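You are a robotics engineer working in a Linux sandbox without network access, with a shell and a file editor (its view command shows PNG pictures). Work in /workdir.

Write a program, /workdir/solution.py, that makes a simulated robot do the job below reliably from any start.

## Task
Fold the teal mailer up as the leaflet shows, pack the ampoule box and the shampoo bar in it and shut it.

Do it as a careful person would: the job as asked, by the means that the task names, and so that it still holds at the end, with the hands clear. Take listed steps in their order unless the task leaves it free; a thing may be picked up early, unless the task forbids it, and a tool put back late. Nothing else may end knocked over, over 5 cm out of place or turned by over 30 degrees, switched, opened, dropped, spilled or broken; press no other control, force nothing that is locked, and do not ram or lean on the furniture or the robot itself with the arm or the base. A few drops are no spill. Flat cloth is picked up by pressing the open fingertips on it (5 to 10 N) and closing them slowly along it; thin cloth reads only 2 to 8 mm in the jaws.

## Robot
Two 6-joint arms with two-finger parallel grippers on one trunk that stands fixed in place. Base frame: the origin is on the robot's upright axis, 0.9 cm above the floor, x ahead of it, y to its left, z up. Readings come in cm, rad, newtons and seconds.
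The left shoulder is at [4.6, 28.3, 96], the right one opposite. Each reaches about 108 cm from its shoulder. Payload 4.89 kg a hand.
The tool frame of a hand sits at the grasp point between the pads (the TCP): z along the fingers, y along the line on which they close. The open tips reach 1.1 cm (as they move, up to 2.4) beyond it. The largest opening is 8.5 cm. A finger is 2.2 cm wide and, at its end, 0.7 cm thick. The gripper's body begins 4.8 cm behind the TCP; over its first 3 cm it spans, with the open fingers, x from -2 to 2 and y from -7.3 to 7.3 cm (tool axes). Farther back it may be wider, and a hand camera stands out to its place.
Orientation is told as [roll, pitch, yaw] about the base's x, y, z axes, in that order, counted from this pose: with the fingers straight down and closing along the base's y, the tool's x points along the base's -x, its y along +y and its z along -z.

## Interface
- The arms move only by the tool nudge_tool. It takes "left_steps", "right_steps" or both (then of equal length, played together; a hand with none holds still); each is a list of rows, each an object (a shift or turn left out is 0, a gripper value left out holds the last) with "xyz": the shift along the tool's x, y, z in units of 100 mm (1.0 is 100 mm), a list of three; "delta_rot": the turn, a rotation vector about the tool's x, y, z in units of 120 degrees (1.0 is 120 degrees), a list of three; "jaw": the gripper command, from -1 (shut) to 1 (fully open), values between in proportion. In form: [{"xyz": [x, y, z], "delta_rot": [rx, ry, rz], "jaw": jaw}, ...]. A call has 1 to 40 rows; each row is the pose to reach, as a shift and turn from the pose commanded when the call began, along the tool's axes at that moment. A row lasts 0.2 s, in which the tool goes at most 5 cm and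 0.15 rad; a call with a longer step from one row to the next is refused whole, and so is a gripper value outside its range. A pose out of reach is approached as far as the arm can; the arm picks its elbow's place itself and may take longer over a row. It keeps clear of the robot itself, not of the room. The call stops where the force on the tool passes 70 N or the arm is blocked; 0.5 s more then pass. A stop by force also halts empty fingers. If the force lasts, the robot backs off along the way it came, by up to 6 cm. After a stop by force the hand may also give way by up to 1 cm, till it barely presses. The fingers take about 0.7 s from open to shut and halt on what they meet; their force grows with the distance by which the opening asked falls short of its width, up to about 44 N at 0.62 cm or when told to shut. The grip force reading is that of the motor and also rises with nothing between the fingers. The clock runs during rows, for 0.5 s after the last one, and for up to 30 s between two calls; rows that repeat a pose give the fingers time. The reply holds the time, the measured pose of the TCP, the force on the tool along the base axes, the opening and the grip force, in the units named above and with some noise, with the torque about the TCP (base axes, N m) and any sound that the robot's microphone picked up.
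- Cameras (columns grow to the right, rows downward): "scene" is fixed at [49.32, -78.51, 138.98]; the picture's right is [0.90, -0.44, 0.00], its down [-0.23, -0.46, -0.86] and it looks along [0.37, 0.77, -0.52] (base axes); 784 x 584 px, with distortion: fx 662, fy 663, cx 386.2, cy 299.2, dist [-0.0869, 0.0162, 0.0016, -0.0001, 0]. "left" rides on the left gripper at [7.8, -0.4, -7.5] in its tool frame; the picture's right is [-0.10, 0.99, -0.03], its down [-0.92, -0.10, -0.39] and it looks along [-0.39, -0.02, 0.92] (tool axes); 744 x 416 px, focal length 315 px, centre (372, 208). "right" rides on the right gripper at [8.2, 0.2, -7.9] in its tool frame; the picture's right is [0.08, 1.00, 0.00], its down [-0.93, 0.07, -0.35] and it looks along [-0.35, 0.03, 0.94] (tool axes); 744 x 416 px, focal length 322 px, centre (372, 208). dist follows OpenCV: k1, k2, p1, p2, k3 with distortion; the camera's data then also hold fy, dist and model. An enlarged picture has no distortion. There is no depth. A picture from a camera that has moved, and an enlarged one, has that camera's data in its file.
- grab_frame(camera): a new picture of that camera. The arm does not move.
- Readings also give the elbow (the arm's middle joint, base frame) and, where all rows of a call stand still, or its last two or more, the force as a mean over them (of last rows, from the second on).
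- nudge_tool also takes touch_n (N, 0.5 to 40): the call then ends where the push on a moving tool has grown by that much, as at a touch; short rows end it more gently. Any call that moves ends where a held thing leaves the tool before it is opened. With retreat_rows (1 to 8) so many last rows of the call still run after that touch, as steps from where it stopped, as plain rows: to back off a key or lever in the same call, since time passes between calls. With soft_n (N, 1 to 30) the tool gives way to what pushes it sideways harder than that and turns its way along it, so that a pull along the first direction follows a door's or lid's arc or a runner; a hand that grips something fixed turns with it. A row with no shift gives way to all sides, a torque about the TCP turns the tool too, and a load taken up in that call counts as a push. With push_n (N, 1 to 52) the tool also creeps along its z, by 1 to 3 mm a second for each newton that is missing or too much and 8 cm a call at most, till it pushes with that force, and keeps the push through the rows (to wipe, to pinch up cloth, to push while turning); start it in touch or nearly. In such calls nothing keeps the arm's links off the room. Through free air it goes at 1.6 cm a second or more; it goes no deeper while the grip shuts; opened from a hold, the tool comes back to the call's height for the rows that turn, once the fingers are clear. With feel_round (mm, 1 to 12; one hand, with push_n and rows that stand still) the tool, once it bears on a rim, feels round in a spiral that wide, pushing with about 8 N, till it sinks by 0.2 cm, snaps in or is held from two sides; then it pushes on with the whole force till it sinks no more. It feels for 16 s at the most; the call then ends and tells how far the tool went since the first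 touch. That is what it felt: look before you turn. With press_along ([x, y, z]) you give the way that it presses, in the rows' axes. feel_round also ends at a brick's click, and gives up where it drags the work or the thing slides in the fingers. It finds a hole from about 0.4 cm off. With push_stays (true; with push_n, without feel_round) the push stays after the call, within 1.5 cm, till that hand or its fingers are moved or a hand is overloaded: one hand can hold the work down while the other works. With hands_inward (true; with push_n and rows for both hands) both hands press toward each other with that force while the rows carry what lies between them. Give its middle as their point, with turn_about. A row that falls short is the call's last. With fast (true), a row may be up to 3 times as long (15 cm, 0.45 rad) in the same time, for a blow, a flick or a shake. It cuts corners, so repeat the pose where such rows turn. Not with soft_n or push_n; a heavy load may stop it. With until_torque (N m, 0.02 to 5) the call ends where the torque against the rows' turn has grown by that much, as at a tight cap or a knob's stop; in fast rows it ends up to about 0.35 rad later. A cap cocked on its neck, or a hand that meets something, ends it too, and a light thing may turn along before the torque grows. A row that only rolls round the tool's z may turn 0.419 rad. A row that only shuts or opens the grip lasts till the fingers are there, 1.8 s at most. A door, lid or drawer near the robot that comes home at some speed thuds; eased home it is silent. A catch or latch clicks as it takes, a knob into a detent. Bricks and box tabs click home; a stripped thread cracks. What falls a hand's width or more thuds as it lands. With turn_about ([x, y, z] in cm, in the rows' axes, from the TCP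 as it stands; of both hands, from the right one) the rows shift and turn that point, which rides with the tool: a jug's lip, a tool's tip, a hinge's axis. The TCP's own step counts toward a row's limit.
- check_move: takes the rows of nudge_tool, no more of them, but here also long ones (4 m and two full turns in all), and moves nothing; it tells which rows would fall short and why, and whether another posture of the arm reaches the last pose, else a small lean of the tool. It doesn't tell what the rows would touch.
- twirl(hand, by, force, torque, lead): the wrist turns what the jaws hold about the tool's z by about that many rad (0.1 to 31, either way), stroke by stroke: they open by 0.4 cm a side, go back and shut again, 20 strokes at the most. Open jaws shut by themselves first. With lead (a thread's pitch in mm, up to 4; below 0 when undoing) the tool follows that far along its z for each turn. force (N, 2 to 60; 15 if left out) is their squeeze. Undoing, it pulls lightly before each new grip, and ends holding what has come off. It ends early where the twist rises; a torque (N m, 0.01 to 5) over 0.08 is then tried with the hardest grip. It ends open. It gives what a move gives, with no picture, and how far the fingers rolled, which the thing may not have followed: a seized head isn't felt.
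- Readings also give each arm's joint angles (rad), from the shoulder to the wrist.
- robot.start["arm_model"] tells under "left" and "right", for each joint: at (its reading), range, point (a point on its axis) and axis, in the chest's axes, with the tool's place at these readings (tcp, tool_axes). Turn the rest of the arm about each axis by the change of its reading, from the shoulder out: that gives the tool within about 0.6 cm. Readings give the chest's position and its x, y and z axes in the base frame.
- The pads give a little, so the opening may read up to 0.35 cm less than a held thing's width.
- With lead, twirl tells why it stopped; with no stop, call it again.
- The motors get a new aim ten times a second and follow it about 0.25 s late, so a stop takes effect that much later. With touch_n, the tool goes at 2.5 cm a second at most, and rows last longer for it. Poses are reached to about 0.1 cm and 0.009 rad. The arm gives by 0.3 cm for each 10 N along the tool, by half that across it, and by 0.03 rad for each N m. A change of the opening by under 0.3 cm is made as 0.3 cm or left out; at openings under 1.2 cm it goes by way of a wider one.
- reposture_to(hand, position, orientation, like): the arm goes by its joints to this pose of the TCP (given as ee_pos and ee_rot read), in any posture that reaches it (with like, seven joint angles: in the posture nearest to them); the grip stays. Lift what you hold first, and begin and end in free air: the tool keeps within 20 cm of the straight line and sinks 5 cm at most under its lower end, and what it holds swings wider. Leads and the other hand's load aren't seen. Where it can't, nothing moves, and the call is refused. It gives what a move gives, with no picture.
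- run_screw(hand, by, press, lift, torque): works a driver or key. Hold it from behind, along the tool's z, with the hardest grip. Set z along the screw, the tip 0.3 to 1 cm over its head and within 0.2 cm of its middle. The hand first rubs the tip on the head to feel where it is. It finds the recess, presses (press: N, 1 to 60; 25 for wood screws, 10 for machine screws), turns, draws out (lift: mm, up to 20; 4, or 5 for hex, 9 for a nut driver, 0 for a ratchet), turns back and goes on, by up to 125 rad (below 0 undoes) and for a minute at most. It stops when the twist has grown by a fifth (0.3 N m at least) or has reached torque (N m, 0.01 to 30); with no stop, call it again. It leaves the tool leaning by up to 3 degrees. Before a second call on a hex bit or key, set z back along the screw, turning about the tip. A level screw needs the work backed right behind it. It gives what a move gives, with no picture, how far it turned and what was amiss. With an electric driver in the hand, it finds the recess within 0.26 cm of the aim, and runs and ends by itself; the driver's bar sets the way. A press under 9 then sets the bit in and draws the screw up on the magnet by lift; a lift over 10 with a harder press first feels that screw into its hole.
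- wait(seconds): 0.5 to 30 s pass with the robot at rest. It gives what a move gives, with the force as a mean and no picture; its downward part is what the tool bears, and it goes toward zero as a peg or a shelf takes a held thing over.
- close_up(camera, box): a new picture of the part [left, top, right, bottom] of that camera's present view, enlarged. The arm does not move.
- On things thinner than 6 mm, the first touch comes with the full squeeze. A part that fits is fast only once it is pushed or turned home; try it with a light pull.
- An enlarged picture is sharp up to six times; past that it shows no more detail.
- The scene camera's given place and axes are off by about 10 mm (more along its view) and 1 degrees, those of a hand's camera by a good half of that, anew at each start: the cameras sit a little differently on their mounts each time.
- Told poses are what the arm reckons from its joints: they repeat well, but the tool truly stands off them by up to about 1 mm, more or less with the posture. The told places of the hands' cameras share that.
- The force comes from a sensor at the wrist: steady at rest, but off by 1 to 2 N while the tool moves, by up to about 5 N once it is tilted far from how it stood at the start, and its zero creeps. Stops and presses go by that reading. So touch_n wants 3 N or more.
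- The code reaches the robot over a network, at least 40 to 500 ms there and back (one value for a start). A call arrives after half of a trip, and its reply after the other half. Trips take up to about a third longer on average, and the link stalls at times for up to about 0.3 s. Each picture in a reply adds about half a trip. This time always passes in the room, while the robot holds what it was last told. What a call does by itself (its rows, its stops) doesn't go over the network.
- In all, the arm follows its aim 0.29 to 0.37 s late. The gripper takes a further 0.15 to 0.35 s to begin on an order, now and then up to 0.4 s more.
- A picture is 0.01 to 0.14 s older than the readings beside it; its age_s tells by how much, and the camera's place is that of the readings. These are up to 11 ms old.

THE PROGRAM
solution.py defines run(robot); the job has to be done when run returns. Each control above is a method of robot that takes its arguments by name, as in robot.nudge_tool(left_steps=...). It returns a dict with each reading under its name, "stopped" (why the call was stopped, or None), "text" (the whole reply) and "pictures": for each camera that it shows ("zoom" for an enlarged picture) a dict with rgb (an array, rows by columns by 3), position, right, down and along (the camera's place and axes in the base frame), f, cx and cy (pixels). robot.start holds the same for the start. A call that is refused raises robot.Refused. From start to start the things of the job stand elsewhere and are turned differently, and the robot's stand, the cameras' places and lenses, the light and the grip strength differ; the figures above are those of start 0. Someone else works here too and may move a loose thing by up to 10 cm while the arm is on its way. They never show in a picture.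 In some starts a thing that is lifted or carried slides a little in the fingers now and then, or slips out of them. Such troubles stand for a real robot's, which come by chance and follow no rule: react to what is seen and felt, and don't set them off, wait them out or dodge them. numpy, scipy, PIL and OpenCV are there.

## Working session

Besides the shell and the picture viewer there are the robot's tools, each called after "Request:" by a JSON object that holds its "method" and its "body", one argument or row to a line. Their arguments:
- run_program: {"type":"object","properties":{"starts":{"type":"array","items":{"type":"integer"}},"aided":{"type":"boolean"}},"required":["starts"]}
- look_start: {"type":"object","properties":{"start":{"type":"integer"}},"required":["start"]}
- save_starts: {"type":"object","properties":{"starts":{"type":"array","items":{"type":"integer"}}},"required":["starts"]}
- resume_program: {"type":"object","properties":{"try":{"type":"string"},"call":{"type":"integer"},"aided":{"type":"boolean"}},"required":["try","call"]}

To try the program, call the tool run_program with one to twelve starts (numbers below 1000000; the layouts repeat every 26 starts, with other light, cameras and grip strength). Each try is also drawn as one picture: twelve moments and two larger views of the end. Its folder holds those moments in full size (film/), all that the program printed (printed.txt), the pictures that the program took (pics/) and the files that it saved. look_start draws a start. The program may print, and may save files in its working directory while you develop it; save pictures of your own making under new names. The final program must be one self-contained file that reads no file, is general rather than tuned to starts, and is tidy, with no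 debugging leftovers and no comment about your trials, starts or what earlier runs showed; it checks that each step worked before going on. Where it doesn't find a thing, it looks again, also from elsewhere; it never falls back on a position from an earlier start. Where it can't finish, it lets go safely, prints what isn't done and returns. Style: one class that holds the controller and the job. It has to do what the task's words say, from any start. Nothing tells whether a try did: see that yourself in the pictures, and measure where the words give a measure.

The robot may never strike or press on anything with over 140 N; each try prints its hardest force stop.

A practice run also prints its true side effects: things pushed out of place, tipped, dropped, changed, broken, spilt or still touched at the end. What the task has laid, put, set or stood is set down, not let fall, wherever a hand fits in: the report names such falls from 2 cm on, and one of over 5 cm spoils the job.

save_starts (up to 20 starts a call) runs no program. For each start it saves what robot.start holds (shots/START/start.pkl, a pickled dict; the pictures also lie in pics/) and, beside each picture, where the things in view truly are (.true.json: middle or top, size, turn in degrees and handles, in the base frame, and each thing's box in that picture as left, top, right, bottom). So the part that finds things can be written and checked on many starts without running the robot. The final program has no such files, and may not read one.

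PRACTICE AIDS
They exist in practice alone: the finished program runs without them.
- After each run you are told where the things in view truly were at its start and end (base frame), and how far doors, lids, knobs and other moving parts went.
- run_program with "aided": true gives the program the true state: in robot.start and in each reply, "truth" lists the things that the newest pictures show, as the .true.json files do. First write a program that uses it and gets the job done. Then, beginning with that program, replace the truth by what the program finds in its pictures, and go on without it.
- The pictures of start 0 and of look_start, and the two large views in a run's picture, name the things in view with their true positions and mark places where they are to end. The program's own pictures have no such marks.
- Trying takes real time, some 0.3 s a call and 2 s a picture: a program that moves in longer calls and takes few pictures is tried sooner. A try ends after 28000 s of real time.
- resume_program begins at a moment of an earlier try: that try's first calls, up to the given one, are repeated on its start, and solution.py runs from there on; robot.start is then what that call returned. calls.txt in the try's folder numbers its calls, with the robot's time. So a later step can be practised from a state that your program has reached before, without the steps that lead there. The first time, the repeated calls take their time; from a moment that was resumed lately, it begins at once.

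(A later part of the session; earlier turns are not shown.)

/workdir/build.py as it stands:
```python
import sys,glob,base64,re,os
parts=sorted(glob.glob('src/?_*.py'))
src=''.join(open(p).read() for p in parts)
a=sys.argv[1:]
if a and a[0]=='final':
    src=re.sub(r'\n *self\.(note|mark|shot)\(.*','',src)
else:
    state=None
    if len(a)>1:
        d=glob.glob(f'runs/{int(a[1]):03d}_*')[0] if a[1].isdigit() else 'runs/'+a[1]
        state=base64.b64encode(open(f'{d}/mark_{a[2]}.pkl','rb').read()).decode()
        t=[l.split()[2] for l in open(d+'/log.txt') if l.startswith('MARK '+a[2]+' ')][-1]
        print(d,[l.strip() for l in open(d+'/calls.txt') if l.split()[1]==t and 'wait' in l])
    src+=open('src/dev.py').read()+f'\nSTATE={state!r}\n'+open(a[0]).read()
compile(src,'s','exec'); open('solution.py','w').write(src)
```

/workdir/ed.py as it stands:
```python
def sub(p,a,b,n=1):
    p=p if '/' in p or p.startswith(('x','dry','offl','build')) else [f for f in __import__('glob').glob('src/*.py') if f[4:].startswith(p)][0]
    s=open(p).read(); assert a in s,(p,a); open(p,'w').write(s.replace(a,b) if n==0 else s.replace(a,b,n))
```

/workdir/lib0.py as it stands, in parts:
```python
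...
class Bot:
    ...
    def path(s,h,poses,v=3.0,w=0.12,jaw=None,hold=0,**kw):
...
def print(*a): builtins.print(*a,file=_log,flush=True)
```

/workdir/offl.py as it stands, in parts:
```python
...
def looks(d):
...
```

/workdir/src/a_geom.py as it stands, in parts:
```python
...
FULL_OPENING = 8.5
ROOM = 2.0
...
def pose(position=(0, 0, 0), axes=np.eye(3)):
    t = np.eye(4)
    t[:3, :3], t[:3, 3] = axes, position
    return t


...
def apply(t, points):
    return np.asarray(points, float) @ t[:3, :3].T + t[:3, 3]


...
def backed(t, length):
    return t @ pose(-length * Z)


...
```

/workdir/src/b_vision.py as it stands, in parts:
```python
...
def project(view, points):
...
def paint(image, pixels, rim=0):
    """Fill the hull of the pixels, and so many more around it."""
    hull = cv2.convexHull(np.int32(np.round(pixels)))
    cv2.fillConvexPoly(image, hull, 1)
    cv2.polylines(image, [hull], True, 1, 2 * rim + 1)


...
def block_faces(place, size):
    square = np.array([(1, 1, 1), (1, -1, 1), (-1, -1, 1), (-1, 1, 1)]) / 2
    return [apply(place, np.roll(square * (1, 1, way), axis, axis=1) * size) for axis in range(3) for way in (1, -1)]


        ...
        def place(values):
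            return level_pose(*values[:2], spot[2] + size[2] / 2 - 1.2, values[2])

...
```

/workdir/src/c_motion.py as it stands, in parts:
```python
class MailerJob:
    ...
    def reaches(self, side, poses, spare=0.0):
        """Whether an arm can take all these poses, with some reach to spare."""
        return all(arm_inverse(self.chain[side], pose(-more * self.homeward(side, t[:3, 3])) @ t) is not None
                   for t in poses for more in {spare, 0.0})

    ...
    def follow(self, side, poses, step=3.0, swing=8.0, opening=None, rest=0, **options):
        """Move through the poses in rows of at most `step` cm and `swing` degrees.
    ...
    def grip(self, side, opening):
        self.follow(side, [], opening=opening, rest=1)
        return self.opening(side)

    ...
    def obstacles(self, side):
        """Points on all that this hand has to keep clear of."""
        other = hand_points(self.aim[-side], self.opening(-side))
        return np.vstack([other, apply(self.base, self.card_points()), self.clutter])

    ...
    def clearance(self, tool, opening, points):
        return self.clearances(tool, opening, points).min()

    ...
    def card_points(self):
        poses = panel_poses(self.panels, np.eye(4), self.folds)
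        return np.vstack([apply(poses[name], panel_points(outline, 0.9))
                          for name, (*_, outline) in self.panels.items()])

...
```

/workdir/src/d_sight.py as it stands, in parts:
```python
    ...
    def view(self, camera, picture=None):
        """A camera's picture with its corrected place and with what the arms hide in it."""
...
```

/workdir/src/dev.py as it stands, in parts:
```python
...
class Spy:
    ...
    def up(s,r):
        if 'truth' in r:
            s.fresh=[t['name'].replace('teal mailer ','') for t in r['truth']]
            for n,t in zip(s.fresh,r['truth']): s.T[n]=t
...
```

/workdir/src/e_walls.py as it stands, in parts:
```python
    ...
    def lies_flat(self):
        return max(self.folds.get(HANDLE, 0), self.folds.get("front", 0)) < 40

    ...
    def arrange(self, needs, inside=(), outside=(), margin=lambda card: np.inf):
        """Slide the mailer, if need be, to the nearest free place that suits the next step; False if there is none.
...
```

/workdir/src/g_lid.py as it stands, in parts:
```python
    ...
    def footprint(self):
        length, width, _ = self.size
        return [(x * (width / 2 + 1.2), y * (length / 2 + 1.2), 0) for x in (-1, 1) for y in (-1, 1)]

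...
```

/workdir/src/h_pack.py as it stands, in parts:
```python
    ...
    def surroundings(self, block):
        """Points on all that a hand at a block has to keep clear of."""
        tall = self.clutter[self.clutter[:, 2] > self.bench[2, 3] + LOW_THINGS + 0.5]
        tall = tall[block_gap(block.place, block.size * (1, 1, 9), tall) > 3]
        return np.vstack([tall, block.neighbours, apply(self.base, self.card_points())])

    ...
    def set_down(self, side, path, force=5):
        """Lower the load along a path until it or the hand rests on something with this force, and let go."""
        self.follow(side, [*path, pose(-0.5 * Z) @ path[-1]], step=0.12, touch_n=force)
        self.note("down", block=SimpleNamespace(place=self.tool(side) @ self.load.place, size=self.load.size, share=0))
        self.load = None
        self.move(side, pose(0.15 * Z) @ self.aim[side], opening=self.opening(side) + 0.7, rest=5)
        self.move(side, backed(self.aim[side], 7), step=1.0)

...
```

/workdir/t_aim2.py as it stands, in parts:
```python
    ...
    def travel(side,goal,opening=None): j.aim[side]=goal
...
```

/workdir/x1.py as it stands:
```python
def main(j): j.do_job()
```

```bash
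cd /workdir && grep -v " look\| sight" runs/072_start111/log.txt | cut -c1-190 | head -c 4000
```

```text
901 #8 measured sh1.00 [10.88  4.06  1.92] true[11.0, 4.2, 1.8] off[ 0.07 -0.01  0.04] yaw0.6 tilt0(1) inbox[ 22.3 -10.8   1.5]  | e(-0.02,-0.14,0.05,-0.0) Lfe=90(90) Lo=90(90) Lw=92(92)
901 #8 grip -13 [-1, -1, 0, 35]  | e(-0.02,-0.14,0.05,-0.0)
901 #8 carry -4 -8 15  | e(-0.02,-0.14,0.05,-0.0)
930 #15 before sh0.92 [10.88  4.06  1.92] true[11.0, 4.2, 1.8] off[-0.01 -0.    0.04] yaw0.3 tilt0(1) inbox[22.5 -8.   1.5]  | e(0.04,-0.06,0.05,-0.2)
944 #15 gripped 4.13 18  | e(0.04,-0.06,0.05,-0.2)
972 #18 down sh0.00 [10.88  4.06  1.92] true[11.0, 4.2, 1.8] off[-0.54  0.01  1.7 ] yaw0.3 tilt1(35) inbox[ 0.2 -0.1  1.1] R[1,0,8]o4.1 | e(-0.10,0.03,0.05,-0.5) back=87
987 #25 measured sh0.85 [10.89  4.02  1.92] true[11.0, 4.2, 1.8] off[-0.    0.05  0.15] yaw0.0 tilt2(2) inbox[0.1 0.5 1.4]  | e(0.01,0.02,-0.35,-0.0) tilt2
987 #25 == ampoule  | e(0.01,0.02,-0.35,-0.0) tilt2
MARK ampoule 988.6
998 #37 measured sh0.82 [8.55 4.67 2.18] true[8.7, 4.7, 2.0] off[-0.07  0.08 -0.05] yaw0.2 tilt0(1) inbox[  9.3 -10.3   1.6]  | e(0.01,0.02,-0.35,-0.0) tilt2
998 #37 grip 31 [-1, 1, 0, 15]  | e(0.01,0.02,-0.35,-0.0) tilt2
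998 #37 grip 47 [1, 1, 0, 15]  | e(0.01,0.02,-0.35,-0.0) tilt2
998 #37 carry 1 -40 0  | e(0.01,0.02,-0.35,-0.0) tilt2
1046 #44 before sh1.00 [8.55 4.67 2.18] true[8.7, 4.7, 2.0] off[-0.08  0.13 -0.05] yaw-1.3 tilt0(1) inbox[ 9.7 28.1  1.6]  | e(0.03,0.15,0.05,-0.0) flap=72(71)
1060 #44 gripped 4.64 12  | e(0.03,0.15,0.05,-0.0)
1110 #72 measured sh0.40 [8.63 2.2  4.59] true[8.7, 4.7, 2.0] off[ 0.04 -0.08 -0.09] yaw-0.2 tilt90(0) inbox[-4.3 -0.2  2.4]  | e(0.03,0.06,0.05,0.3)
1115 #76 measured sh0.41 [8.61 2.2  4.6 ] true[8.7, 4.7, 2.0] off[ 0.03 -0.09 -0.13] yaw-0.2 tilt90(0) inbox[-4.3 -0.2  2.4]  | e(0.03,0.06,0.05,0.3)
1153 #95 measured sh0.43 [8.58 2.12 4.53] true[8.7, 4.7, 2.0] off[ 0.01  0.04 -0.19] yaw0.2 tilt90(3) inbox[-4.3 -0.2  2.4]  | e(0.03,0.06,0.05,0.3)
1159 #96 == shampoo  | e(0.03,0.06,0.05,0.3)
MARK shampoo 1160.7
1161 #97 == TROUBLE shut the lid: there is no free place on the bench to work on the mailer prepare<shut_lid  | e(0.03,0.06,0.05,0.3)
1170 #101 == TROUBLE shut the lid: there is no free place on the bench to work on the mailer prepare<shut_lid  | e(0.02,0.13,0.05,0.2)
1170 #105 == TROUBLE shut the lid: there is no free place on the bench to work on the mailer prepare<shut_lid  | e(0.03,0.11,0.05,0.2)
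1214 #114 pushed R[-2,1,34]o4.2 | e(-0.05,0.03,-0.05,0.2) lid=-38(-28) Lw=163(88)
1269 #129 pushed L[-2,2,34]o4.2 R[-1,-4,0]o0.0 | e(0.07,-0.07,0.05,0.2) lid=-40(-29) Rw=162(90)
1308 #146 == TROUBLE shut the lid: there is no free place on the bench to work on the mailer prepare<shut_lid  | e(-0.03,-0.05,0.05,-0.1)
1318 #150 == TROUBLE shut the lid: there is no free place on the bench to work on the mailer prepare<shut_lid  | e(-0.03,0.06,0.05,0.0) Lw=97(96)
1329 #157 == TROUBLE shut the lid: there is no free place on the bench to work on the mailer prepare<shut_lid  | e(-0.01,-0.09,0.05,-0.1) Rw=97(94)
1340 #161 == TROUBLE shut the lid: there is no free place on the bench to work on the mailer prepare<shut_lid  | e(-0.02,0.02,0.05,0.0) Lw=97(96)
```

```bash
cd /workdir && awk '($1>=944 && $1<=1112) || /NOTE/' runs/072_start111/log.txt | grep -v " sight" | cut -c1-200 | head -c 4500; awk '$2>=1056 && $2<=1100' runs/072_start111/calls.txt | awk '{printf "%s:%s:%s ", $1,$2,substr($4,1,5)}'; sed -n '85,132p' src/d_sight.py; sed -n '27,40p' src/e_walls.py
```

```text
944 #15 gripped 4.13 18  | e(0.04,-0.06,0.05,-0.2)
952 #18 look 0.63 0.44 0.00  | e(0.09,-0.08,0.05,0.5) lid=-31(-28)
952 #18 look 0.63 0.44 0.00  | e(0.09,-0.08,0.05,0.5)
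972 #18 down sh0.00 [10.88  4.06  1.92] true[11.0, 4.2, 1.8] off[-0.54  0.01  1.7 ] yaw0.3 tilt1(35) inbox[ 0.2 -0.1  1.1] R[1,0,8]o4.1 | e(-0.10,0.03,0.05,-0.5) back=87
977 #21 look 0.72 0.42 0.01  | e(0.01,0.02,-0.35,-0.0) tilt2 back=89
977 #21 look 0.71 0.42 0.01  | e(0.01,0.02,-0.35,-0.0) tilt2
987 #25 measured sh0.85 [10.89  4.02  1.92] true[11.0, 4.2, 1.8] off[-0.    0.05  0.15] yaw0.0 tilt2(2) inbox[0.1 0.5 1.4]  | e(0.01,0.02,-0.35,-0.0) tilt2
987 #25 == ampoule  | e(0.01,0.02,-0.35,-0.0) tilt2
998 #37 measured sh0.82 [8.55 4.67 2.18] true[8.7, 4.7, 2.0] off[-0.07  0.08 -0.05] yaw0.2 tilt0(1) inbox[  9.3 -10.3   1.6]  | e(0.01,0.02,-0.35,-0.0) tilt2
998 #37 grip 31 [-1, 1, 0, 15]  | e(0.01,0.02,-0.35,-0.0) tilt2
998 #37 grip 47 [1, 1, 0, 15]  | e(0.01,0.02,-0.35,-0.0) tilt2
998 #37 carry 1 -40 0  | e(0.01,0.02,-0.35,-0.0) tilt2
1014 #40 look 0.74 0.45 0.00  | e(0.10,0.01,-0.35,0.1) tilt2 Rw=91(94)
1014 #40 look 0.69 0.42 0.00  | e(0.11,-0.02,-0.35,0.1) tilt2 lid=-31(-21)
1032 #43 look 0.63 0.32 0.16  | e(0.03,0.15,0.05,-0.0) lid=-31(-27) Rw=91(92)
1032 #43 look 0.57 0.28 0.16  | e(0.03,0.16,0.05,-0.0) flap=72(66)
1046 #44 before sh1.00 [8.55 4.67 2.18] true[8.7, 4.7, 2.0] off[-0.08  0.13 -0.05] yaw-1.3 tilt0(1) inbox[ 9.7 28.1  1.6]  | e(0.03,0.15,0.05,-0.0) flap=72(71)
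1060 #44 gripped 4.64 12  | e(0.03,0.15,0.05,-0.0)
1068 #47 look 0.50 0.47 0.08  | e(0.11,-0.13,0.05,0.5)
1068 #47 look 0.52 0.47 0.01  | e(0.11,-0.14,0.05,0.5) lid=-31(-2)
1076 #50 look 0.30 0.69 0.57  | e(0.00,-0.05,0.05,0.6) lid=-30(-28)
1076 #50 look 0.37 0.77 0.55  | e(0.09,-0.07,0.05,0.4) lid=-30(-26) flap=72(56)
1080 #53 look 0.41 0.65 0.48  | e(0.02,-0.13,0.05,0.2) lid=-30(-28) flap=72(70)
1080 #53 look 0.41 0.69 0.48  | e(0.02,-0.13,0.05,0.2)
1080 #54 == TROUBLE pack the shampoo bar: the mailer can't be made out look<approach<lay_in<fetch<pack  | e(-0.07,0.16,0.05,1.0)
1096 #57 look 0.52 0.41 0.22  | e(0.03,0.06,0.05,0.3) Lw=91(90) Rw=91(90)
1096 #57 look 0.53 0.41 0.22  | e(0.02,0.08,0.05,0.4) flap=72(67)
1110 #72 measured sh0.40 [8.63 2.2  4.59] true[8.7, 4.7, 2.0] off[ 0.04 -0.08 -0.09] yaw-0.2 tilt90(0) inbox[-4.3 -0.2  2.4]  | e(0.03,0.06,0.05,0.3)
565:1057.2:wait 566:1058.7:nudge 567:1060.3:wait 568:1062.6:nudge 569:1064.7:nudge 570:1067.6:nudge 571:1067.7:grab_ 572:1067.9:grab_ 573:1068.1:grab_ 574:1070.1:nudge 575:1075.8:nudge 576:1075.9:grab_ 577:1076.1:grab_ 578:1076.3:grab_ 579:1080.4:nudge 580:1080.5:grab_ 581:1080.7:grab_ 582:1080.9:grab_ 583:1081.7:close 584:1083.3:nudge 585:1084.9:wait 586:1088.5:nudge 587:1096.0:nudge 588:1096.1:grab_ 589:1096.3:grab_ 590:1096.5:grab_ 591:1097.3:grab_ 592:1097.5:grab_ 593:1097.7:close 594:1097.9:grab_ 595:1098.1:close     def search(self, views, bent):
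        """Match the mailer's outline with the teal in the views, by its place and by the creases that were worked."""
        def state(values):
            folds = dict(zip(names, np.clip(angles + values[3:], -50, 125)))
            return self.base @ level_pose(*values[:2], 0, values[2]), {**self.folds, **folds}

        def score(values):
            return self.cover(views, *state(values)) - abs(values[2]) - 0.15 * np.abs(values[3:]).sum()

        names = [name for name, angle in self.folds.items()
                 if name not in self.locked and (name in bent or abs(angle) > 15)]
        angles, unbent = np.array([self.folds[name] for name in names]), np.zeros(len(names))
        places = [climb(lambda place: score(np.r_[place, unbent]), (x, y, 0), (3, 3, 12))
                  for x, y in ((0, 0), (7, 0), (-7, 0), (0, 7), (0, -7))]
        place, _ = max(places, key=lambda pair: pair[1])
        undone = np.array([-bent.get(name, 0.0) for name in names])
        start = max((np.r_[shift, share * undone] for shift in (0 * place, place) for share in (0, -0.5, 0.5, 1)),
                    key=score)
        self.base, self.folds = state(climb(score, start, np.r_[1, 1, 4, unbent + 40], 4)[0])

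    def look(self, side, bent=None):
        """Measure the mailer's place and folds; `bent` holds a guess for each crease that was just worked.

        If the cameras can't make it out, this hand looks from elsewhere.
        """
        bent = bent or {}
        base, folds = self.base, {**self.folds, **bent}
        for around in (None, 0, 60 * side):
            if around is not None:
                self.overlook(side, around)
            views, fits = [self.view(camera) for camera in CAMERAS], []
            for doubt in (3, 10):
                self.base, self.folds = base, dict(folds)
                if fits:
                    self.search(views, bent)
                loose = {name: 25 if name in bent else doubt for name in folds if name not in self.locked}
                share, worst = self.refine(views, loose)
                left_over = max(stray(view, self.outlines(self.base)) for view in views)
                self.note("look %.2f %.2f %.2f" % (share - left_over, worst, left_over))
                if share > 0.7 and worst > 0.45 and left_over < 0.04 and not bent:
                    return views
                fits.append((share - left_over - 0.03 * len(fits), self.base, self.folds))
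            share, self.base, self.folds = max(fits, key=lambda fit: fit[0])
            if share > 0.5:
                return views
            self.base, self.folds = base, dict(folds)
        raise RuntimeError("the mailer can't be made out")

    def lies_flat(self):
        return max(self.folds.get(HANDLE, 0), self.folds.get("front", 0)) < 40

    def handles(self):
        """The grips from above by which the mailer can be slid; a flat blank can only be pressed on."""
        length, width, height = self.size
        if self.lies_flat():
            return [(side, holding_pose(width / 2 - 2, 0, self.toward_arm(side), 20, 7.0)) for side in HAND]
        if self.folds.get("front", 0) > 60:
            tip = (3.4 - width / 2 - height) * X
            return [(side, self.panel("front") @ tip_pose(tip + 3 * side * Y, tool_axes(X, side * Y))) for side in HAND]
        tip = np.array([width / 2 + 3.0, length / 2 + 1.6, 0])
        return [(LEFT, self.panel(HANDLE) @ tip_pose(tip, tool_axes(0.35 * X - Y, -X)))]
```

View /workdir/runs/072_start111/film.png

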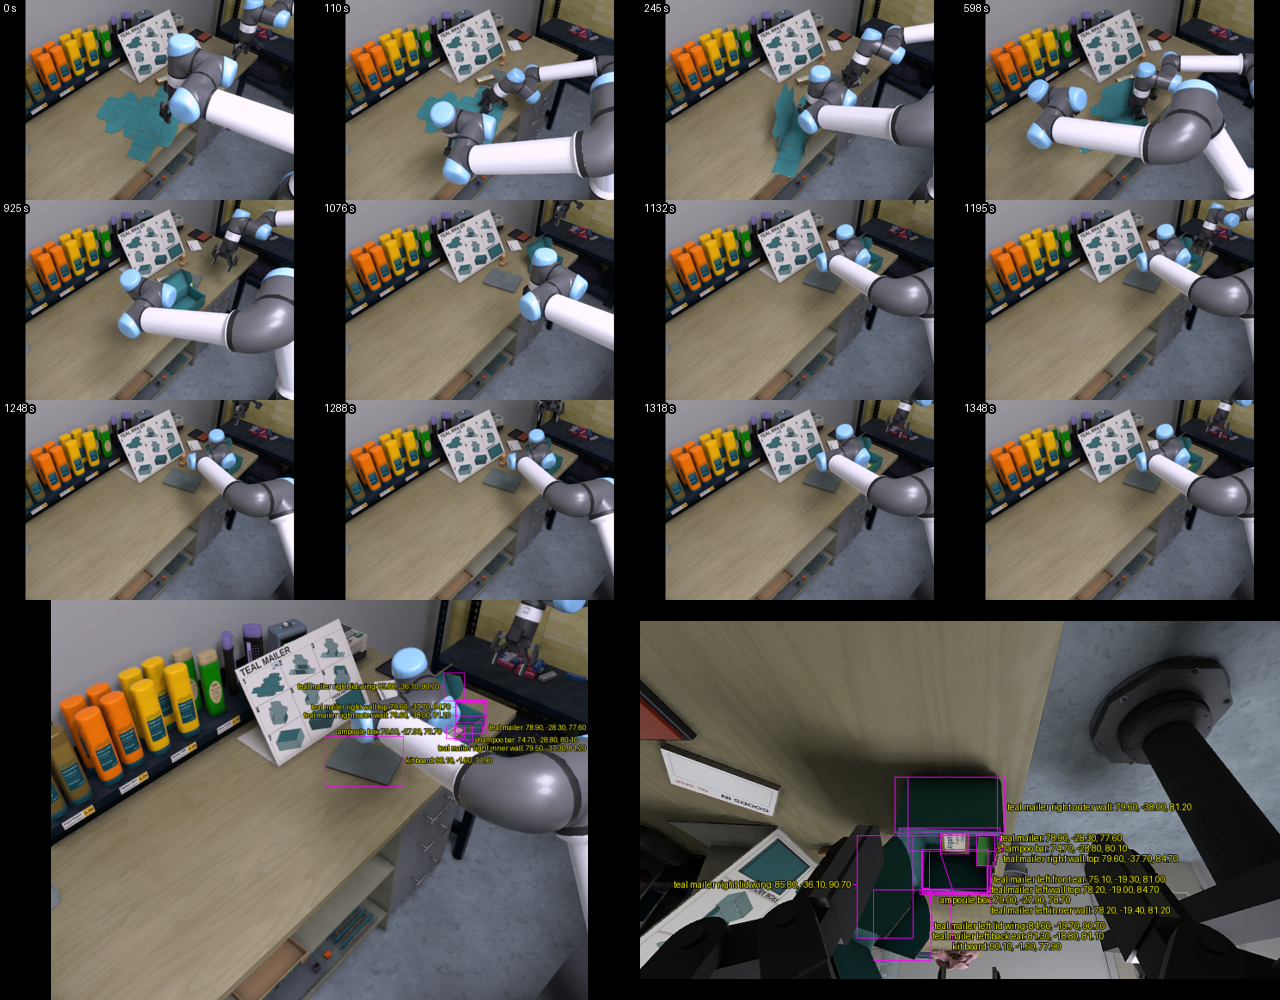

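```bash
cd /workdir && cat > t_tmp.py <<'E'
from offl import *
L=looks('runs/072_start111')
for i,l in enumerate(L[:54]):
    T=l['T']
    if 'teal mailer' in T and l['camera']=='scene' and not l['zoom']: print(i,l['reading']['time'],l['path'].split('/')[-1],T['teal mailer']['centre'],T['teal mailer']['yaw'],T['teal mailer']['tilt'],l['reading']['left_ee_pos'],l['reading']['right_ee_pos'])
    if 'kit board' in T: kb=T['kit board']
print(kb)
E
python3 t_tmp.py; cat src/g_lid.py | sed -n '/def shut_lid/,$p' | head -c 3500; grep -n -A4 "def footprint" src/*.py
```

```text
0 888.1 522_scene.png [77.6, 22.4, 77.6] -104.0 0 [78.9, 24.77, 114.78] [73.39, 12.67, 86.74]
8 909.9 536_scene.png [77.6, 22.4, 77.6] -104.0 0 [72.47, 26.66, 90.73] [68.95, -0.0, 94.71]
11 924.7 546_scene.png [74.0, 14.2, 77.6] -89.0 0 [70.8, 37.59, 94.75] [71.56, -9.74, 94.74]
15 951.8 561_scene.png [74.0, 14.2, 77.6] -89.0 0 [70.84, 37.62, 94.79] [71.68, 13.52, 94.82]
18 977.4 570_scene.png [74.5, 11.4, 78.0] -85.0 2 [70.84, 37.62, 94.78] [71.76, 13.52, 94.78]
25 988.6 581_scene.png [74.5, 11.4, 78.0] -85.0 2 [69.44, 34.76, 94.74] [63.68, 14.79, 106.69]
29 992.8 586_scene.png [74.5, 11.4, 78.0] -85.0 2 [69.46, 34.71, 94.74] [72.53, -17.65, 109.37]
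37 1014.2 597_scene.png [74.5, 11.4, 78.0] -85.0 2 [69.46, 34.74, 94.75] [68.91, 8.09, 90.7]
40 1031.8 606_scene.png [78.6, -28.3, 77.6] -85.0 0 [69.48, 34.74, 94.75] [77.66, -52.28, 94.79]
44 1067.6 623_scene.png [78.6, -28.3, 77.6] -85.0 0 [49.99, 25.04, 101.7] [76.46, -29.4, 91.92]
47 1075.8 628_scene.png [78.7, -28.3, 77.6] -86.0 0 [49.99, 25.05, 101.69] [75.16, -26.34, 114.43]
50 1080.4 632_scene.png [78.7, -28.3, 77.6] -86.0 0 [50.0, 25.05, 101.69] [79.56, -21.9, 114.35]
{'name': 'kit board', 'centre': [90.1, -1.6, 77.9], 'size': [14.9, 19.4, 0.8], 'yaw': -68.0, 'tilt': 0, 'foot_top_z': [77.5, 78.3]}
    def shut_lid(self, side, attempt):
        """Close the lid with its wings and its flap inside, and press it home."""
        _, width, height = self.size
        if self.folds["lid"] > 15 and (self.flap_edge()[0] < -width / 2 - 0.5 or self.flap_edge()[2] > height):
            self.open_lid(side)
        for wing in HAND:
            splayed = self.folds["lid"] < 15 and self.folds["wing", wing] < 80 + 3 * attempt
            if splayed and not self.fold_wing(wing, attempt):
                return False
        stages = self.closing_path(side)
        before = backed(stages[0][0], 3)
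        poses = [before, *(goal for goal, _ in stages[1::3])]
        self.prepare(side, poses, *self.rim_hold(-side, -0.1), inside=self.footprint())
        self.travel(side, self.base @ before, opening=stages[0][1])
        for goal, opening in stages:
            self.work(side, goal, opening=opening, step=0.8, swing=4, rest=1)
            self.note("wedge")
            if np.linalg.norm(self.read(side, "force")) > 18:
                self.move(side, backed(self.aim[side], 8), step=0.8, opening=opening + 1)
                raise RuntimeError("the lid is caught on its way down")
        self.press(side, 14 + 3 * attempt, 5)
        self.note("pressed")
        self.move(side, backed(self.aim[side], 5), backed(self.aim[side], 14), step=0.5)
        self.folds.update(lid=90, flap=90)
        self.step_back(side)
        self.step_back(-side)
        self.wait(4)
        views = self.look(side, {"lid": 90})
        self.folds["lid"] = max(range(91, -40, -3),
                                key=lambda lid: self.cover(views, self.base, {"lid": lid}) + 0.3 * lid)
        return self.folds["lid"] > 86
src/g_lid.py:4:    def footprint(self):
src/g_lid.py-5-        length, width, _ = self.size
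src/g_lid.py-6-        return [(x * (width / 2 + 1.2), y * (length / 2 + 1.2), 0) for x in (-1, 1) for y in (-1, 1)]
src/g_lid.py-7-
src/g_lid.py-8-    def wing_push_pose(self, side, fold, gap=0.0):
```

```bash
cd /workdir && for d in runs/0{45,5?,63,64,68,71}_*; do [ -f $d/log.txt ] && echo -n "$(sed -n '/== flap/,$p' $d/log.txt | grep -E ' carry | pass on |== ampoule|== shampoo' | awk '{ if ($3=="carry") printf "(%s,%s,%s)",$4,$5,$6; else if ($3=="pass") printf "P"; else printf "|"}' | grep '(' | sed "s#^#${d##*start}:#") "; done; echo; for d in runs/0{63,64,68,71}_*; do awk '/gripped/{g=1} / down /{g=0} g&&/ look /{printf "%s ",$4}' $d/log.txt; done | tr ' ' '\n' | sort | head -30 | tr '\n' ' '; sed -n '4,33p' src/d_sight.py
```

```text
  28:(-5,-10,20)|| 29:(0,-6,0)||        38:(-7,-4,5)|| 42:||(3,-2,35) 46:(-3,-6,15)|| 47:|(-2,-4,0)| 48:(-5,-10,25)|| 49:(-1,-12,5)|| 50:(0,-10,0)||          59:P(4,8,10)||(-3,-2,-10)  61:|(0,-6,0)| 62:(3,4,10)||  64:(-3,-12,15)|(-1,-2,0)| 65:(0,-8,0)|| 66:|(-1,2,0)|   69:(-1,-10,5)||    73:|(-2,-4,0)| 74:(-4,-10,15)|| 75:(-2,-12,10)|| 76:(-1,-10,5)||   78:(-1,-6,5)||  80:(-5,-14,25)|| 81:(0,-10,0)||  83:(-2,-8,5)|| 85:P(-1,-4,0)||  96:(-4,-8,15)|| 111:(-4,-8,15)|(5,8,10)| 
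-0.23 0.55 0.55 0.57 0.61 0.64 0.64 0.64 0.64 0.65 0.65 0.68 0.69 0.69 0.69 0.69 0.70 0.70 0.70 0.70 0.70 0.70 0.71 0.71 0.72 0.72 0.72 0.73 0.73 0.73     def view(self, camera, picture=None):
        """A camera's picture with its corrected place and with what the arms hide in it."""
        picture = picture or self.robot.grab_frame(camera=camera)["pictures"][camera]
        told = told_frame(picture)
        view = SimpleNamespace(camera=camera, told=told, frame=told @ self.mount[camera], lens=picture.get("dist"),
                               focal=np.array([picture["f"], picture.get("fy", picture["f"])]),
                               centre=np.array([picture["cx"], picture["cy"]]) - 0.5, wood=self.wood[camera],
                               rgb=cv2.GaussianBlur(np.float32(picture["rgb"]), (3, 3), 0.6))
        view.hidden = np.zeros(view.rgb.shape[:2], np.float32)
        for side in HAND:
            self.hide_arm(view, side)
        view.tint = tint_of(cv2.blur(view.rgb, (3, 3))) - view.wood
        view.votes = np.float32(np.clip(10 * teal(view.tint), -1, 1) * (1 - view.hidden))[::2, ::2].copy()
        return view

    def hide_arm(self, view, side):
        eye, along, tool = view.frame[:3, 3], view.frame[:3, 2], self.tool(side)
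        own = view.camera == HAND[side]
        for part in hand_parts(self.opening(side))[:14 if own else None]:
            points = apply(tool, part)
            points = points[(points - eye) @ along > 1]
            if len(points):
                paint(view.hidden, project(view, points), 8 if own else 4)
        for point in [] if own else arm_spine(self.chain[side], self.joints(side)):
            depth = (point - eye) @ along
            if depth > 8:
                around = np.arange(0, 360, 30)
                rim = point + 7 * np.c_[cosd(around), sind(around)] @ tool_axes(point - eye, X).T[:2]
                paint(view.hidden, project(view, rim))
```

```bash
cd /workdir && python3 - <<'E'
from ed import sub
sub('d_','''            if self.reaches(side, [goal], 2) and self.clearance(goal, FULL_OPENING, self.obstacles(side)) > ROOM:
                return self.travel(side, goal, opening=FULL_OPENING)''','''            if self.reaches(side, [goal], 2) and self.clearance(goal, FULL_OPENING, self.obstacles(side)) > ROOM:
                return self.travel(side, goal, opening=None if self.load else FULL_OPENING)''')
sub('d_','''                paint(view.hidden, project(view, points), 8 if own else 4)
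''','''                paint(view.hidden, project(view, points), 8 if own else 4)
        if self.load and self.load.side == side:
            paint(view.hidden, project(view, np.vstack(block_faces(tool @ self.load.place, self.load.size))), 4)
''')
sub('h_','''    def set_down(self, side, path, force=5):
        """Lower the load along a path until it or the hand rests on something with this force, and let go."""
        self.follow(side, [*path, pose(-0.5 * Z) @ path[-1]], step=0.12, touch_n=force)''','''    def set_down(self, side, path):
        """Lower the load along a path until it or the hand rests on something, and let go."""
        self.follow(side, [*path, pose(-0.5 * Z) @ path[-1]], step=0.12, touch_n=5)''')
sub('h_','''        """Lay the load in the middle of the mailer, on whatever is in it already, and see where it has ended up."""
''','''        """Lay the load in the middle of the mailer, on whatever is in it already, and see where it has ended up.

        A steep load takes a firmer push to swivel in the fingers; the last degrees are gone gently.
        """
''')
sub('h_','''        self.set_down(side, self.base @ np.array(path[3:]), 11 if grip.lean else 5)''','''        arc = self.base @ np.array(path[3:])
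        self.follow(side, arc[:-6], step=0.12, touch_n=11)
        self.set_down(side, arc[-6:])''')
E
grep -n "FULL_OPENING\|opening=" src/*.py | grep -v "^src/dev\|def " | cut -c1-170; sed -n '/def surroundings/,/return list/p' src/h_pack.py; grep -n "surroundings" src/*.py
```

```text
src/a_geom.py:26:FULL_OPENING = 8.5
src/c_motion.py:41:        return float(np.clip(self.read(side, "opening"), 0, FULL_OPENING))
src/c_motion.py:76:            jaw = {} if opening is None else {"jaw": float(np.clip(2 * opening / FULL_OPENING - 1, -1, 1))}
src/c_motion.py:114:        self.follow(side, [], opening=opening, rest=1)
src/c_motion.py:225:        self.move(side, *pause, *path, *ending, step=4.5 if best_spare > -0.5 else 2.0, swing=8.4, opening=opening)
src/d_sight.py:195:            if self.reaches(side, [goal], 2) and self.clearance(goal, FULL_OPENING, self.obstacles(side)) > ROOM:
src/d_sight.py:196:                return self.travel(side, goal, opening=None if self.load else FULL_OPENING)
src/d_sight.py:220:        self.travel(LEFT, pose(3 * Z) @ above, opening=0.0)
src/d_sight.py:231:            self.move(side, pose((60, side * (20 + 12 * attempt), 115), leaning(-X, 5 * attempt)), opening=FULL_OPENING)
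src/e_walls.py:133:        self.travel(side, self.base @ pose(2 * Z) @ beside, opening=0.0)
src/e_walls.py:159:        self.travel(side, self.base @ entry[0], opening=0.0)
src/f_sides.py:37:            self.travel(side, self.base @ pose(2 * side * Y) @ path[0], opening=0.0)
src/f_sides.py:51:                self.travel(side, self.base @ goal, opening=opening)
src/f_sides.py:53:                self.work(side, goal, opening=opening, step=0.8, rest=1)
src/f_sides.py:62:            self.work(side, goal, opening=opening, step=0.5, swing=3, rest=4)
src/f_sides.py:69:        self.move(side, self.shifted(side, 0.8 * Z), step=0.4, opening=3.0 if self.clicks else 6.0, rest=3)
src/f_sides.py:79:                self.travel(side, self.base @ self.seat_pose(side, 1.0, 7), opening=3.7)
src/g_lid.py:73:        opening = opening or depth / max(-across @ flap[:3, 2], depth / FULL_OPENING)
src/g_lid.py:101:        self.travel(side, self.base @ before, opening=stages[0][1])
src/g_lid.py:103:            self.work(side, goal, opening=opening, step=0.8, swing=4, rest=1)
src/g_lid.py:106:                self.move(side, backed(self.aim[side], 8), step=0.8, opening=opening + 1)
src/h_pack.py:127:        self.travel(side, block.place @ backed(hold, 6), opening=width + 2)
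src/h_pack.py:150:        self.move(side, pose(0.15 * Z) @ self.aim[side], opening=self.opening(side) + 0.7, rest=5)
src/h_pack.py:234:                self.travel(side, path[0], opening=0.0)
src/h_pack.py:244:        self.travel(side, self.base @ backed(above, 8), opening=0.0)
    def surroundings(self, block):
        """Points on all that a hand at a block has to keep clear of."""
        tall = self.clutter[self.clutter[:, 2] > self.bench[2, 3] + LOW_THINGS + 0.5]
        tall = tall[block_gap(block.place, block.size * (1, 1, 9), tall) > 3]
        return np.vstack([tall, block.neighbours, apply(self.base, self.card_points())])

    def grips(self, block, attempt):
        """For each arm that reaches a block, its most upright grip with room for the hand; the better one first."""
        size, opening, points = block.size, block.size[1] + 2, self.surroundings(block)
        rated = []
        for side, end, roll, lean in itertools.product(HAND, (1, -1), (0, 180), range(0 if self.packed else 10, 46, 5)):
            grip = SimpleNamespace(side=side, end=end, roll=roll, lean=lean)
            goal = block.place @ grip_pose(size, grip, lean)
            if self.reaches(side, [goal, backed(goal, 6), pose(2 * Z) @ goal, pose(2 * Z) @ backed(goal, 6)], 0.7):
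                room = min(self.clearance(t, opening, points) for t in (pose(0.3 * Z) @ goal, backed(goal, 3)))
                variety = 3 * attempt * end * (-1) ** attempt
                rated.append((lean + 8 * side + roll / 30 - 40 * min(room, 1.0) + variety, grip))
        best = {}
        for _, grip in sorted(rated, key=lambda pair: pair[0]):
            self.note("grip %.0f %s" % (_, list(vars(grip).values()))) if grip.side not in best else 0
            best.setdefault(grip.side, grip)
        return list(best.values())
src/h_pack.py:90:    def surroundings(self, block):
src/h_pack.py:98:        size, opening, points = block.size, block.size[1] + 2, self.surroundings(block)
src/h_pack.py:225:        middle, points = block.place[:3, 3], self.surroundings(block)
```

```bash
cd /workdir && python3 - <<'E'
from ed import sub
sub('h_','''        """Points on all that a hand at a block has to keep clear of."""''','''        """Points on all that a hand at a block has to keep clear of: the other things, and the mailer."""''')
sub('h_','''        return np.vstack([tall, block.neighbours, apply(self.base, self.card_points())])''','''        return np.vstack([tall, block.neighbours]), apply(self.base, self.card_points())''')
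sub('h_','''        """For each arm that reaches a block, its most upright grip with room for the hand; the better one first."""
        size, opening, points = block.size, block.size[1] + 2, self.surroundings(block)''','''        """For each arm that reaches a block, its most upright grip with room for the hand; the better one first.

        The mailer counts less than other things, since it can be moved out of the way.
        """
        size, opening, around = block.size, block.size[1] + 2, self.surroundings(block)''')
sub('h_','''                room = min(self.clearance(t, opening, points) for t in (pose(0.3 * Z) @ goal, backed(goal, 3)))
''','''                poses = pose(0.3 * Z) @ goal, backed(goal, 3)
                by_things, by_mailer = (min(self.clearance(t, opening, points) for t in poses) for points in around)
                room = min(by_things, max(by_mailer, 0.0), 1.0)
''')
sub('h_','''- 40 * min(room, 1.0) + variety''','''- 40 * room + variety''')
sub('h_','''middle, points = block.place[:3, 3], self.surroundings(block)''','''middle, points = block.place[:3, 3], np.vstack(self.surroundings(block))''')
sub('h_','''        return self.arrange({grip.side: [path[0], path[-1]]}, self.footprint(), margin=margin)''','''        return self.arrange({grip.side: [path[0], path[-1]]}, self.footprint(), margin=margin, within=22)''')
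sub('e_','''    def arrange(self, needs, inside=(), outside=(), margin=lambda card: np.inf):''','''    def arrange(self, needs, inside=(), outside=(), margin=lambda card: np.inf, within=np.inf):''')
sub('e_','''        and those `outside` beyond its edge, and the card's points leave some `margin`.''','''        and those `outside` beyond its edge, and the card's points leave some `margin`. It is `within` so many cm.''')
sub('e_','''        shifts = shifts[shifts[:, 2] == 0] if self.lies_flat() else shifts
''','''        shifts = shifts[np.hypot(*shifts.T[:2]) < within]
        shifts = shifts[shifts[:, 2] == 0] if self.lies_flat() else shifts
''')
E
python3 build.py x1.py 071_start111 flap
```

```text
runs/071_start111 ['469 888.1 s wait']
```

Request:
{"method": "resume_program", "body": {
  "try": "071_start111",
  "call": 469,
  "aided": true
}}

```text
start 111: the program ran to its end; ended at 1182 s after 180 calls; force stops 0; side effects: none; picture: runs/073_start111/film.png
truly, at the start (base frame, cm): teal mailer middle [79.1, 30.5, 77.6], turned -61.0 degrees; ampoule box middle [96.6, 6.4, 79.2], turned -110.0 degrees; teal mailer inside top [79.5, 30.7, 77.8], turned -61.0 degrees; shampoo bar middle [84.7, 2.0, 79.3], turned 42.0 degrees; teal mailer left front ear middle [65.6, 36.4, 77.6], turned to -0.0 degrees (shut 90.0, open 0.0); teal mailer left inner wall middle [69.0, 48.8, 77.6], turned to 0.0 degrees (shut 90.0, open 0.0); teal mailer left wall top middle [70.8, 45.4, 77.6], turned to 0.0 degrees (shut 90.0, open 0.0); kit board middle [90.1, -1.6, 77.9], turned -68.0 degrees; teal mailer left outer wall middle [72.7, 42.0, 77.6], turned to -0.0 degrees (shut 90.0, open 0.0); teal mailer front wall middle [71.2, 26.1, 77.6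], turned to 0.0 degrees (shut 90.0, open 0.0); teal mailer right front ear middle [77.0, 15.8, 77.6], turned to -0.0 degrees (shut 90.0, open 0.0); rubber stamp middle [101.3, -14.0, 81.4], turned -70.0 degrees; teal mailer left back ear middle [81.2, 45.1, 77.6], turned to 0.0 degrees (shut 90.0, open 0.0); teal mailer right inner wall middle [89.3, 12.2, 77.6], turned to 0.0 degrees (shut 90.0, open 0.0)
truly, at the end (base frame, cm): teal mailer middle [77.5, 21.7, 77.6], turned -81.0 degrees; ampoule box middle [77.6, 21.5, 78.7], turned -81.0 degrees; shampoo bar middle [77.7, 21.5, 80.6], turned 99.0 degrees; teal mailer left wall top middle [76.1, 31.0, 84.7], turned to 93.5 degrees (shut 90.0, open 0.0); teal mailer right wall top middle [78.9, 12.5, 84.7], turned to 93.7 degrees (shut 90.0, open 0.0); teal mailer left outer wall middle [76.0, 31.3, 81.2], turned to 89.6 degrees (shut 90.0, open 0.0); teal mailer right outer wall middle [79.0, 12.2, 81.2], turned to 89.6 degrees (shut 90.0, open 0.0); teal mailer right front ear middle [75.9, 12.0, 81.1], turned to 89.5 degrees (shut 90.0, open 0.0); teal mailer left lid wing middle [76.4, 30.1, 81.9], turned to 91.7 degrees (shut 90.0, open 0.0); teal mailer left inner wall middle [76.1, 30.6, 81.2], turned to 86.0 degrees (shut 90.0, open 0.0); teal mailer right lid wing middle [79.0, 13.4, 81.9], turned to 91.1 degrees (shut 90.0, open 0.0); teal mailer right inner wall middle [78.9, 12.9, 81.2], turned to 85.8 degrees (shut 90.0, open 0.0); kit board middle [90.1, -1.6, 77.9], turned -68.0 degrees; teal mailer lid middle [77.5, 21.7, 84.5], turned to 91.2 degrees (shut 90.0, open 0.0); teal mailer front wall middle [72.0, 20.9, 81.2], turned to 89.3 degrees (shut 90.0, open 0.0); teal mailer back wall middle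 [82.9, 22.6, 81.2], turned to 91.1 degrees (shut 90.0, open 0.0)
truly, parts that move: teal mailer left front ear turns from 90 (shut) to 0 (open) degrees: -0 at the start, -23.5 to 158 on the way, 89.5 at the end; teal mailer left inner wall turns from 90 (shut) to 0 (open) degrees: 0 at the start, 0 to 116.2 on the way, 86 at the end; teal mailer left wall top turns from 90 (shut) to 0 (open) degrees: 0 at the start, 0 to 94.8 on the way, 93.5 at the end; teal mailer left outer wall turns from 90 (shut) to 0 (open) degrees: -0 at the start, -0.1 to 90.4 on the way, 89.6 at the end; teal mailer front wall turns from 90 (shut) to 0 (open) degrees: 0 at the start, 0 to 145 on the way, 89.3 at the end; teal mailer right front ear turns from 90 (shut) to 0 (open) degrees: -0 at the start, -23.5 to 155 on the way, 89.5 at the end; teal mailer left back ear turns from 90 (shut) to 0 (open) degrees: 0 at the start, -18.3 to 156 on the way, 89.5 at the end; teal mailer right inner wall turns from 90 (shut) to 0 (open) degrees: 0 at the start, 0 to 113.8 on the way, 85.8 at the end
The mailer is folded, packed and shut.
```

```bash
cd /workdir && python3 build.py final; grep -v " sight\| wedge" runs/073_start111/log.txt | cut -c1-180 | head -c 5000
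```

```text
901 #8 measured sh1.00 [10.89  4.06  1.92] true[11.0, 4.2, 1.8] off[ 0.07 -0.02  0.02] yaw0.5 tilt0(0) inbox[ 22.3 -10.8   1.5]  | e(-0.02,-0.14,0.05,-0.0) Lfe=90(90) Lo=90(90) Lw=
901 #8 grip -13 [-1, -1, 0, 35]  | e(-0.02,-0.14,0.05,-0.0)
901 #8 carry -4 -8 15  | e(-0.02,-0.14,0.05,-0.0)
910 #11 look 0.81 0.35 0.00  | e(0.01,-0.17,0.05,0.2) Lbe=90(90)
910 #11 look 0.82 0.35 0.00  | e(0.01,-0.17,0.05,0.2)
925 #14 look 0.80 0.36 0.01  | e(0.00,-0.03,0.05,-0.6) Lw=92(90) Rw=91(91)
925 #14 look 0.79 0.38 0.01  | e(0.01,-0.02,0.05,-0.6)
931 #15 before sh0.90 [10.89  4.06  1.92] true[11.0, 4.2, 1.8] off[-0.    0.    0.02] yaw0.4 tilt0(0) inbox[22.6 -7.9  1.5]  | e(0.00,-0.03,0.05,-0.6)
944 #15 gripped 4.13 18  | e(0.00,-0.03,0.05,-0.6)
952 #18 look 0.80 0.42 0.01  | e(0.08,-0.05,0.05,0.1) lid=-31(-28)
952 #18 look 0.87 0.67 0.01  | e(0.08,-0.06,0.05,0.1) lid=-31(-21) flap=72(65) Rw=91(96)
973 #18 down sh0.00 [10.89  4.06  1.92] true[11.0, 4.2, 1.8] off[-0.37 -0.04  1.64] yaw0.0 tilt2(35) inbox[ 0.1 -0.1  1.2]  | e(-0.02,-0.05,0.05,0.1)
978 #21 look 0.90 0.89 0.02  | e(0.01,-0.03,0.05,0.1)
987 #25 measured sh0.91 [10.91  3.99  1.94] true[11.0, 4.2, 1.8] off[-0.05  0.13  0.19] yaw-0.1 tilt0(2) inbox[-0.  -0.3  1. ]  | e(0.01,-0.03,0.05,0.1)
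987 #25 == ampoule  | e(0.01,-0.03,0.05,0.1)
MARK ampoule 988.4
998 #37 measured sh1.00 [8.55 4.66 2.17] true[8.7, 4.7, 2.0] off[ 0.05 -0.07 -0.  ] yaw0.3 tilt0(1) inbox[  9.9 -11.9   1.6]  | e(0.01,-0.03,0.05,0.1)
998 #37 grip -8 [-1, -1, 0, 0]  | e(0.01,-0.03,0.05,0.1)
998 #37 grip 8 [1, 1, 0, 0]  | e(0.01,-0.03,0.05,0.1)
998 #37 carry 8 10 10  | e(0.01,-0.03,0.05,0.1)
1012 #40 look 0.90 0.62 0.00  | e(-0.02,-0.17,0.05,0.0) lid=-31(-28)
1024 #43 look 0.84 0.30 0.00  | e(0.02,-0.06,0.05,-0.3)
1024 #43 look 0.83 0.31 0.00  | e(0.02,-0.03,0.05,-0.1) Lw=92(92)
1038 #44 before sh1.00 [8.55 4.66 2.17] true[8.7, 4.7, 2.0] off[-0.01 -0.06 -0.  ] yaw0.2 tilt0(1) inbox[ -1.6 -22.3   1.6]  | e(0.02,-0.06,0.05,-0.3) Rw=91(92)
1051 #44 gripped 4.64 16  | e(0.02,-0.06,0.05,-0.3)
1058 #47 look 0.87 0.80 0.00  | e(-0.03,-0.21,0.05,0.0) Lw=92(90)
1065 #47 down sh0.00 [8.55 4.66 2.17] true[8.7, 4.7, 2.0] off[-0.15 -0.   -0.09] yaw-0.0 tilt1(0) inbox[ 0.3 -0.1  3. ]  | e(-0.03,-0.21,0.05,0.0)
1070 #50 look 0.90 0.87 0.01  | e(0.03,-0.20,0.05,0.6)
1084 #54 measured sh1.00 [8.59 4.63 2.15] true[8.7, 4.7, 2.0] off[-0.03 -0.12 -0.1 ] yaw-0.1 tilt0(1) inbox[ 0.2 -0.2  2.9]  | e(0.03,-0.20,0.05,0.6)
1084 #54 == shampoo  | e(0.03,-0.20,0.05,0.6)
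MARK shampoo 1085.1
1085 #54 carry -4 -2 -5  | e(0.03,-0.20,0.05,0.6)
1090 #57 look 0.75 0.39 0.00  | e(0.00,-0.18,0.05,0.2)
1090 #57 look 0.74 0.35 0.00  | e(0.00,-0.17,0.05,0.2)
1104 #60 look 0.82 0.30 0.00  | e(-0.01,0.02,0.05,-0.6)
1104 #60 look 0.80 0.33 0.00  | e(-0.01,0.02,0.05,-0.5) Lw=92(96) Rw=91(90)
1109 #63 look 0.83 0.30 0.01  | e(-0.02,-0.00,0.05,-0.6) Lw=92(91)
1109 #63 look 0.85 0.30 0.01  | e(-0.02,-0.00,0.05,-0.6) Lw=92(101) Rw=91(91)
1114 #66 look 0.82 0.63 0.00 R[-2,-1,36]o4.2 | e(-0.04,0.01,0.05,-0.6) lid=-30(-18) Lw=92(91)
1160 #66 pressed L[5,1,15]o6.7 R[-2,-1,34]o4.2 | e(-0.04,0.01,0.05,-0.6) lid=91 flap=88
1180 #69 look 0.82 0.58 0.00  | e(-0.01,0.05,0.05,-0.3) lid=91(90)
1180 #69 look 0.83 0.58 0.00  | e(-0.01,0.05,0.05,-0.3)
1180 #69 == shut  | e(-0.01,0.05,0.05,-0.3)
MARK shut 1182.4
```

```bash
cd /workdir && python3 build.py final && awk 'length($0)>120' solution.py; grep -n -E "self\.(note|mark|shot)|truth|pickle|open\(" solution.py | head; wc -l solution.py; cp solution.py old/final_v4.py
```

```text
2003 solution.py
```

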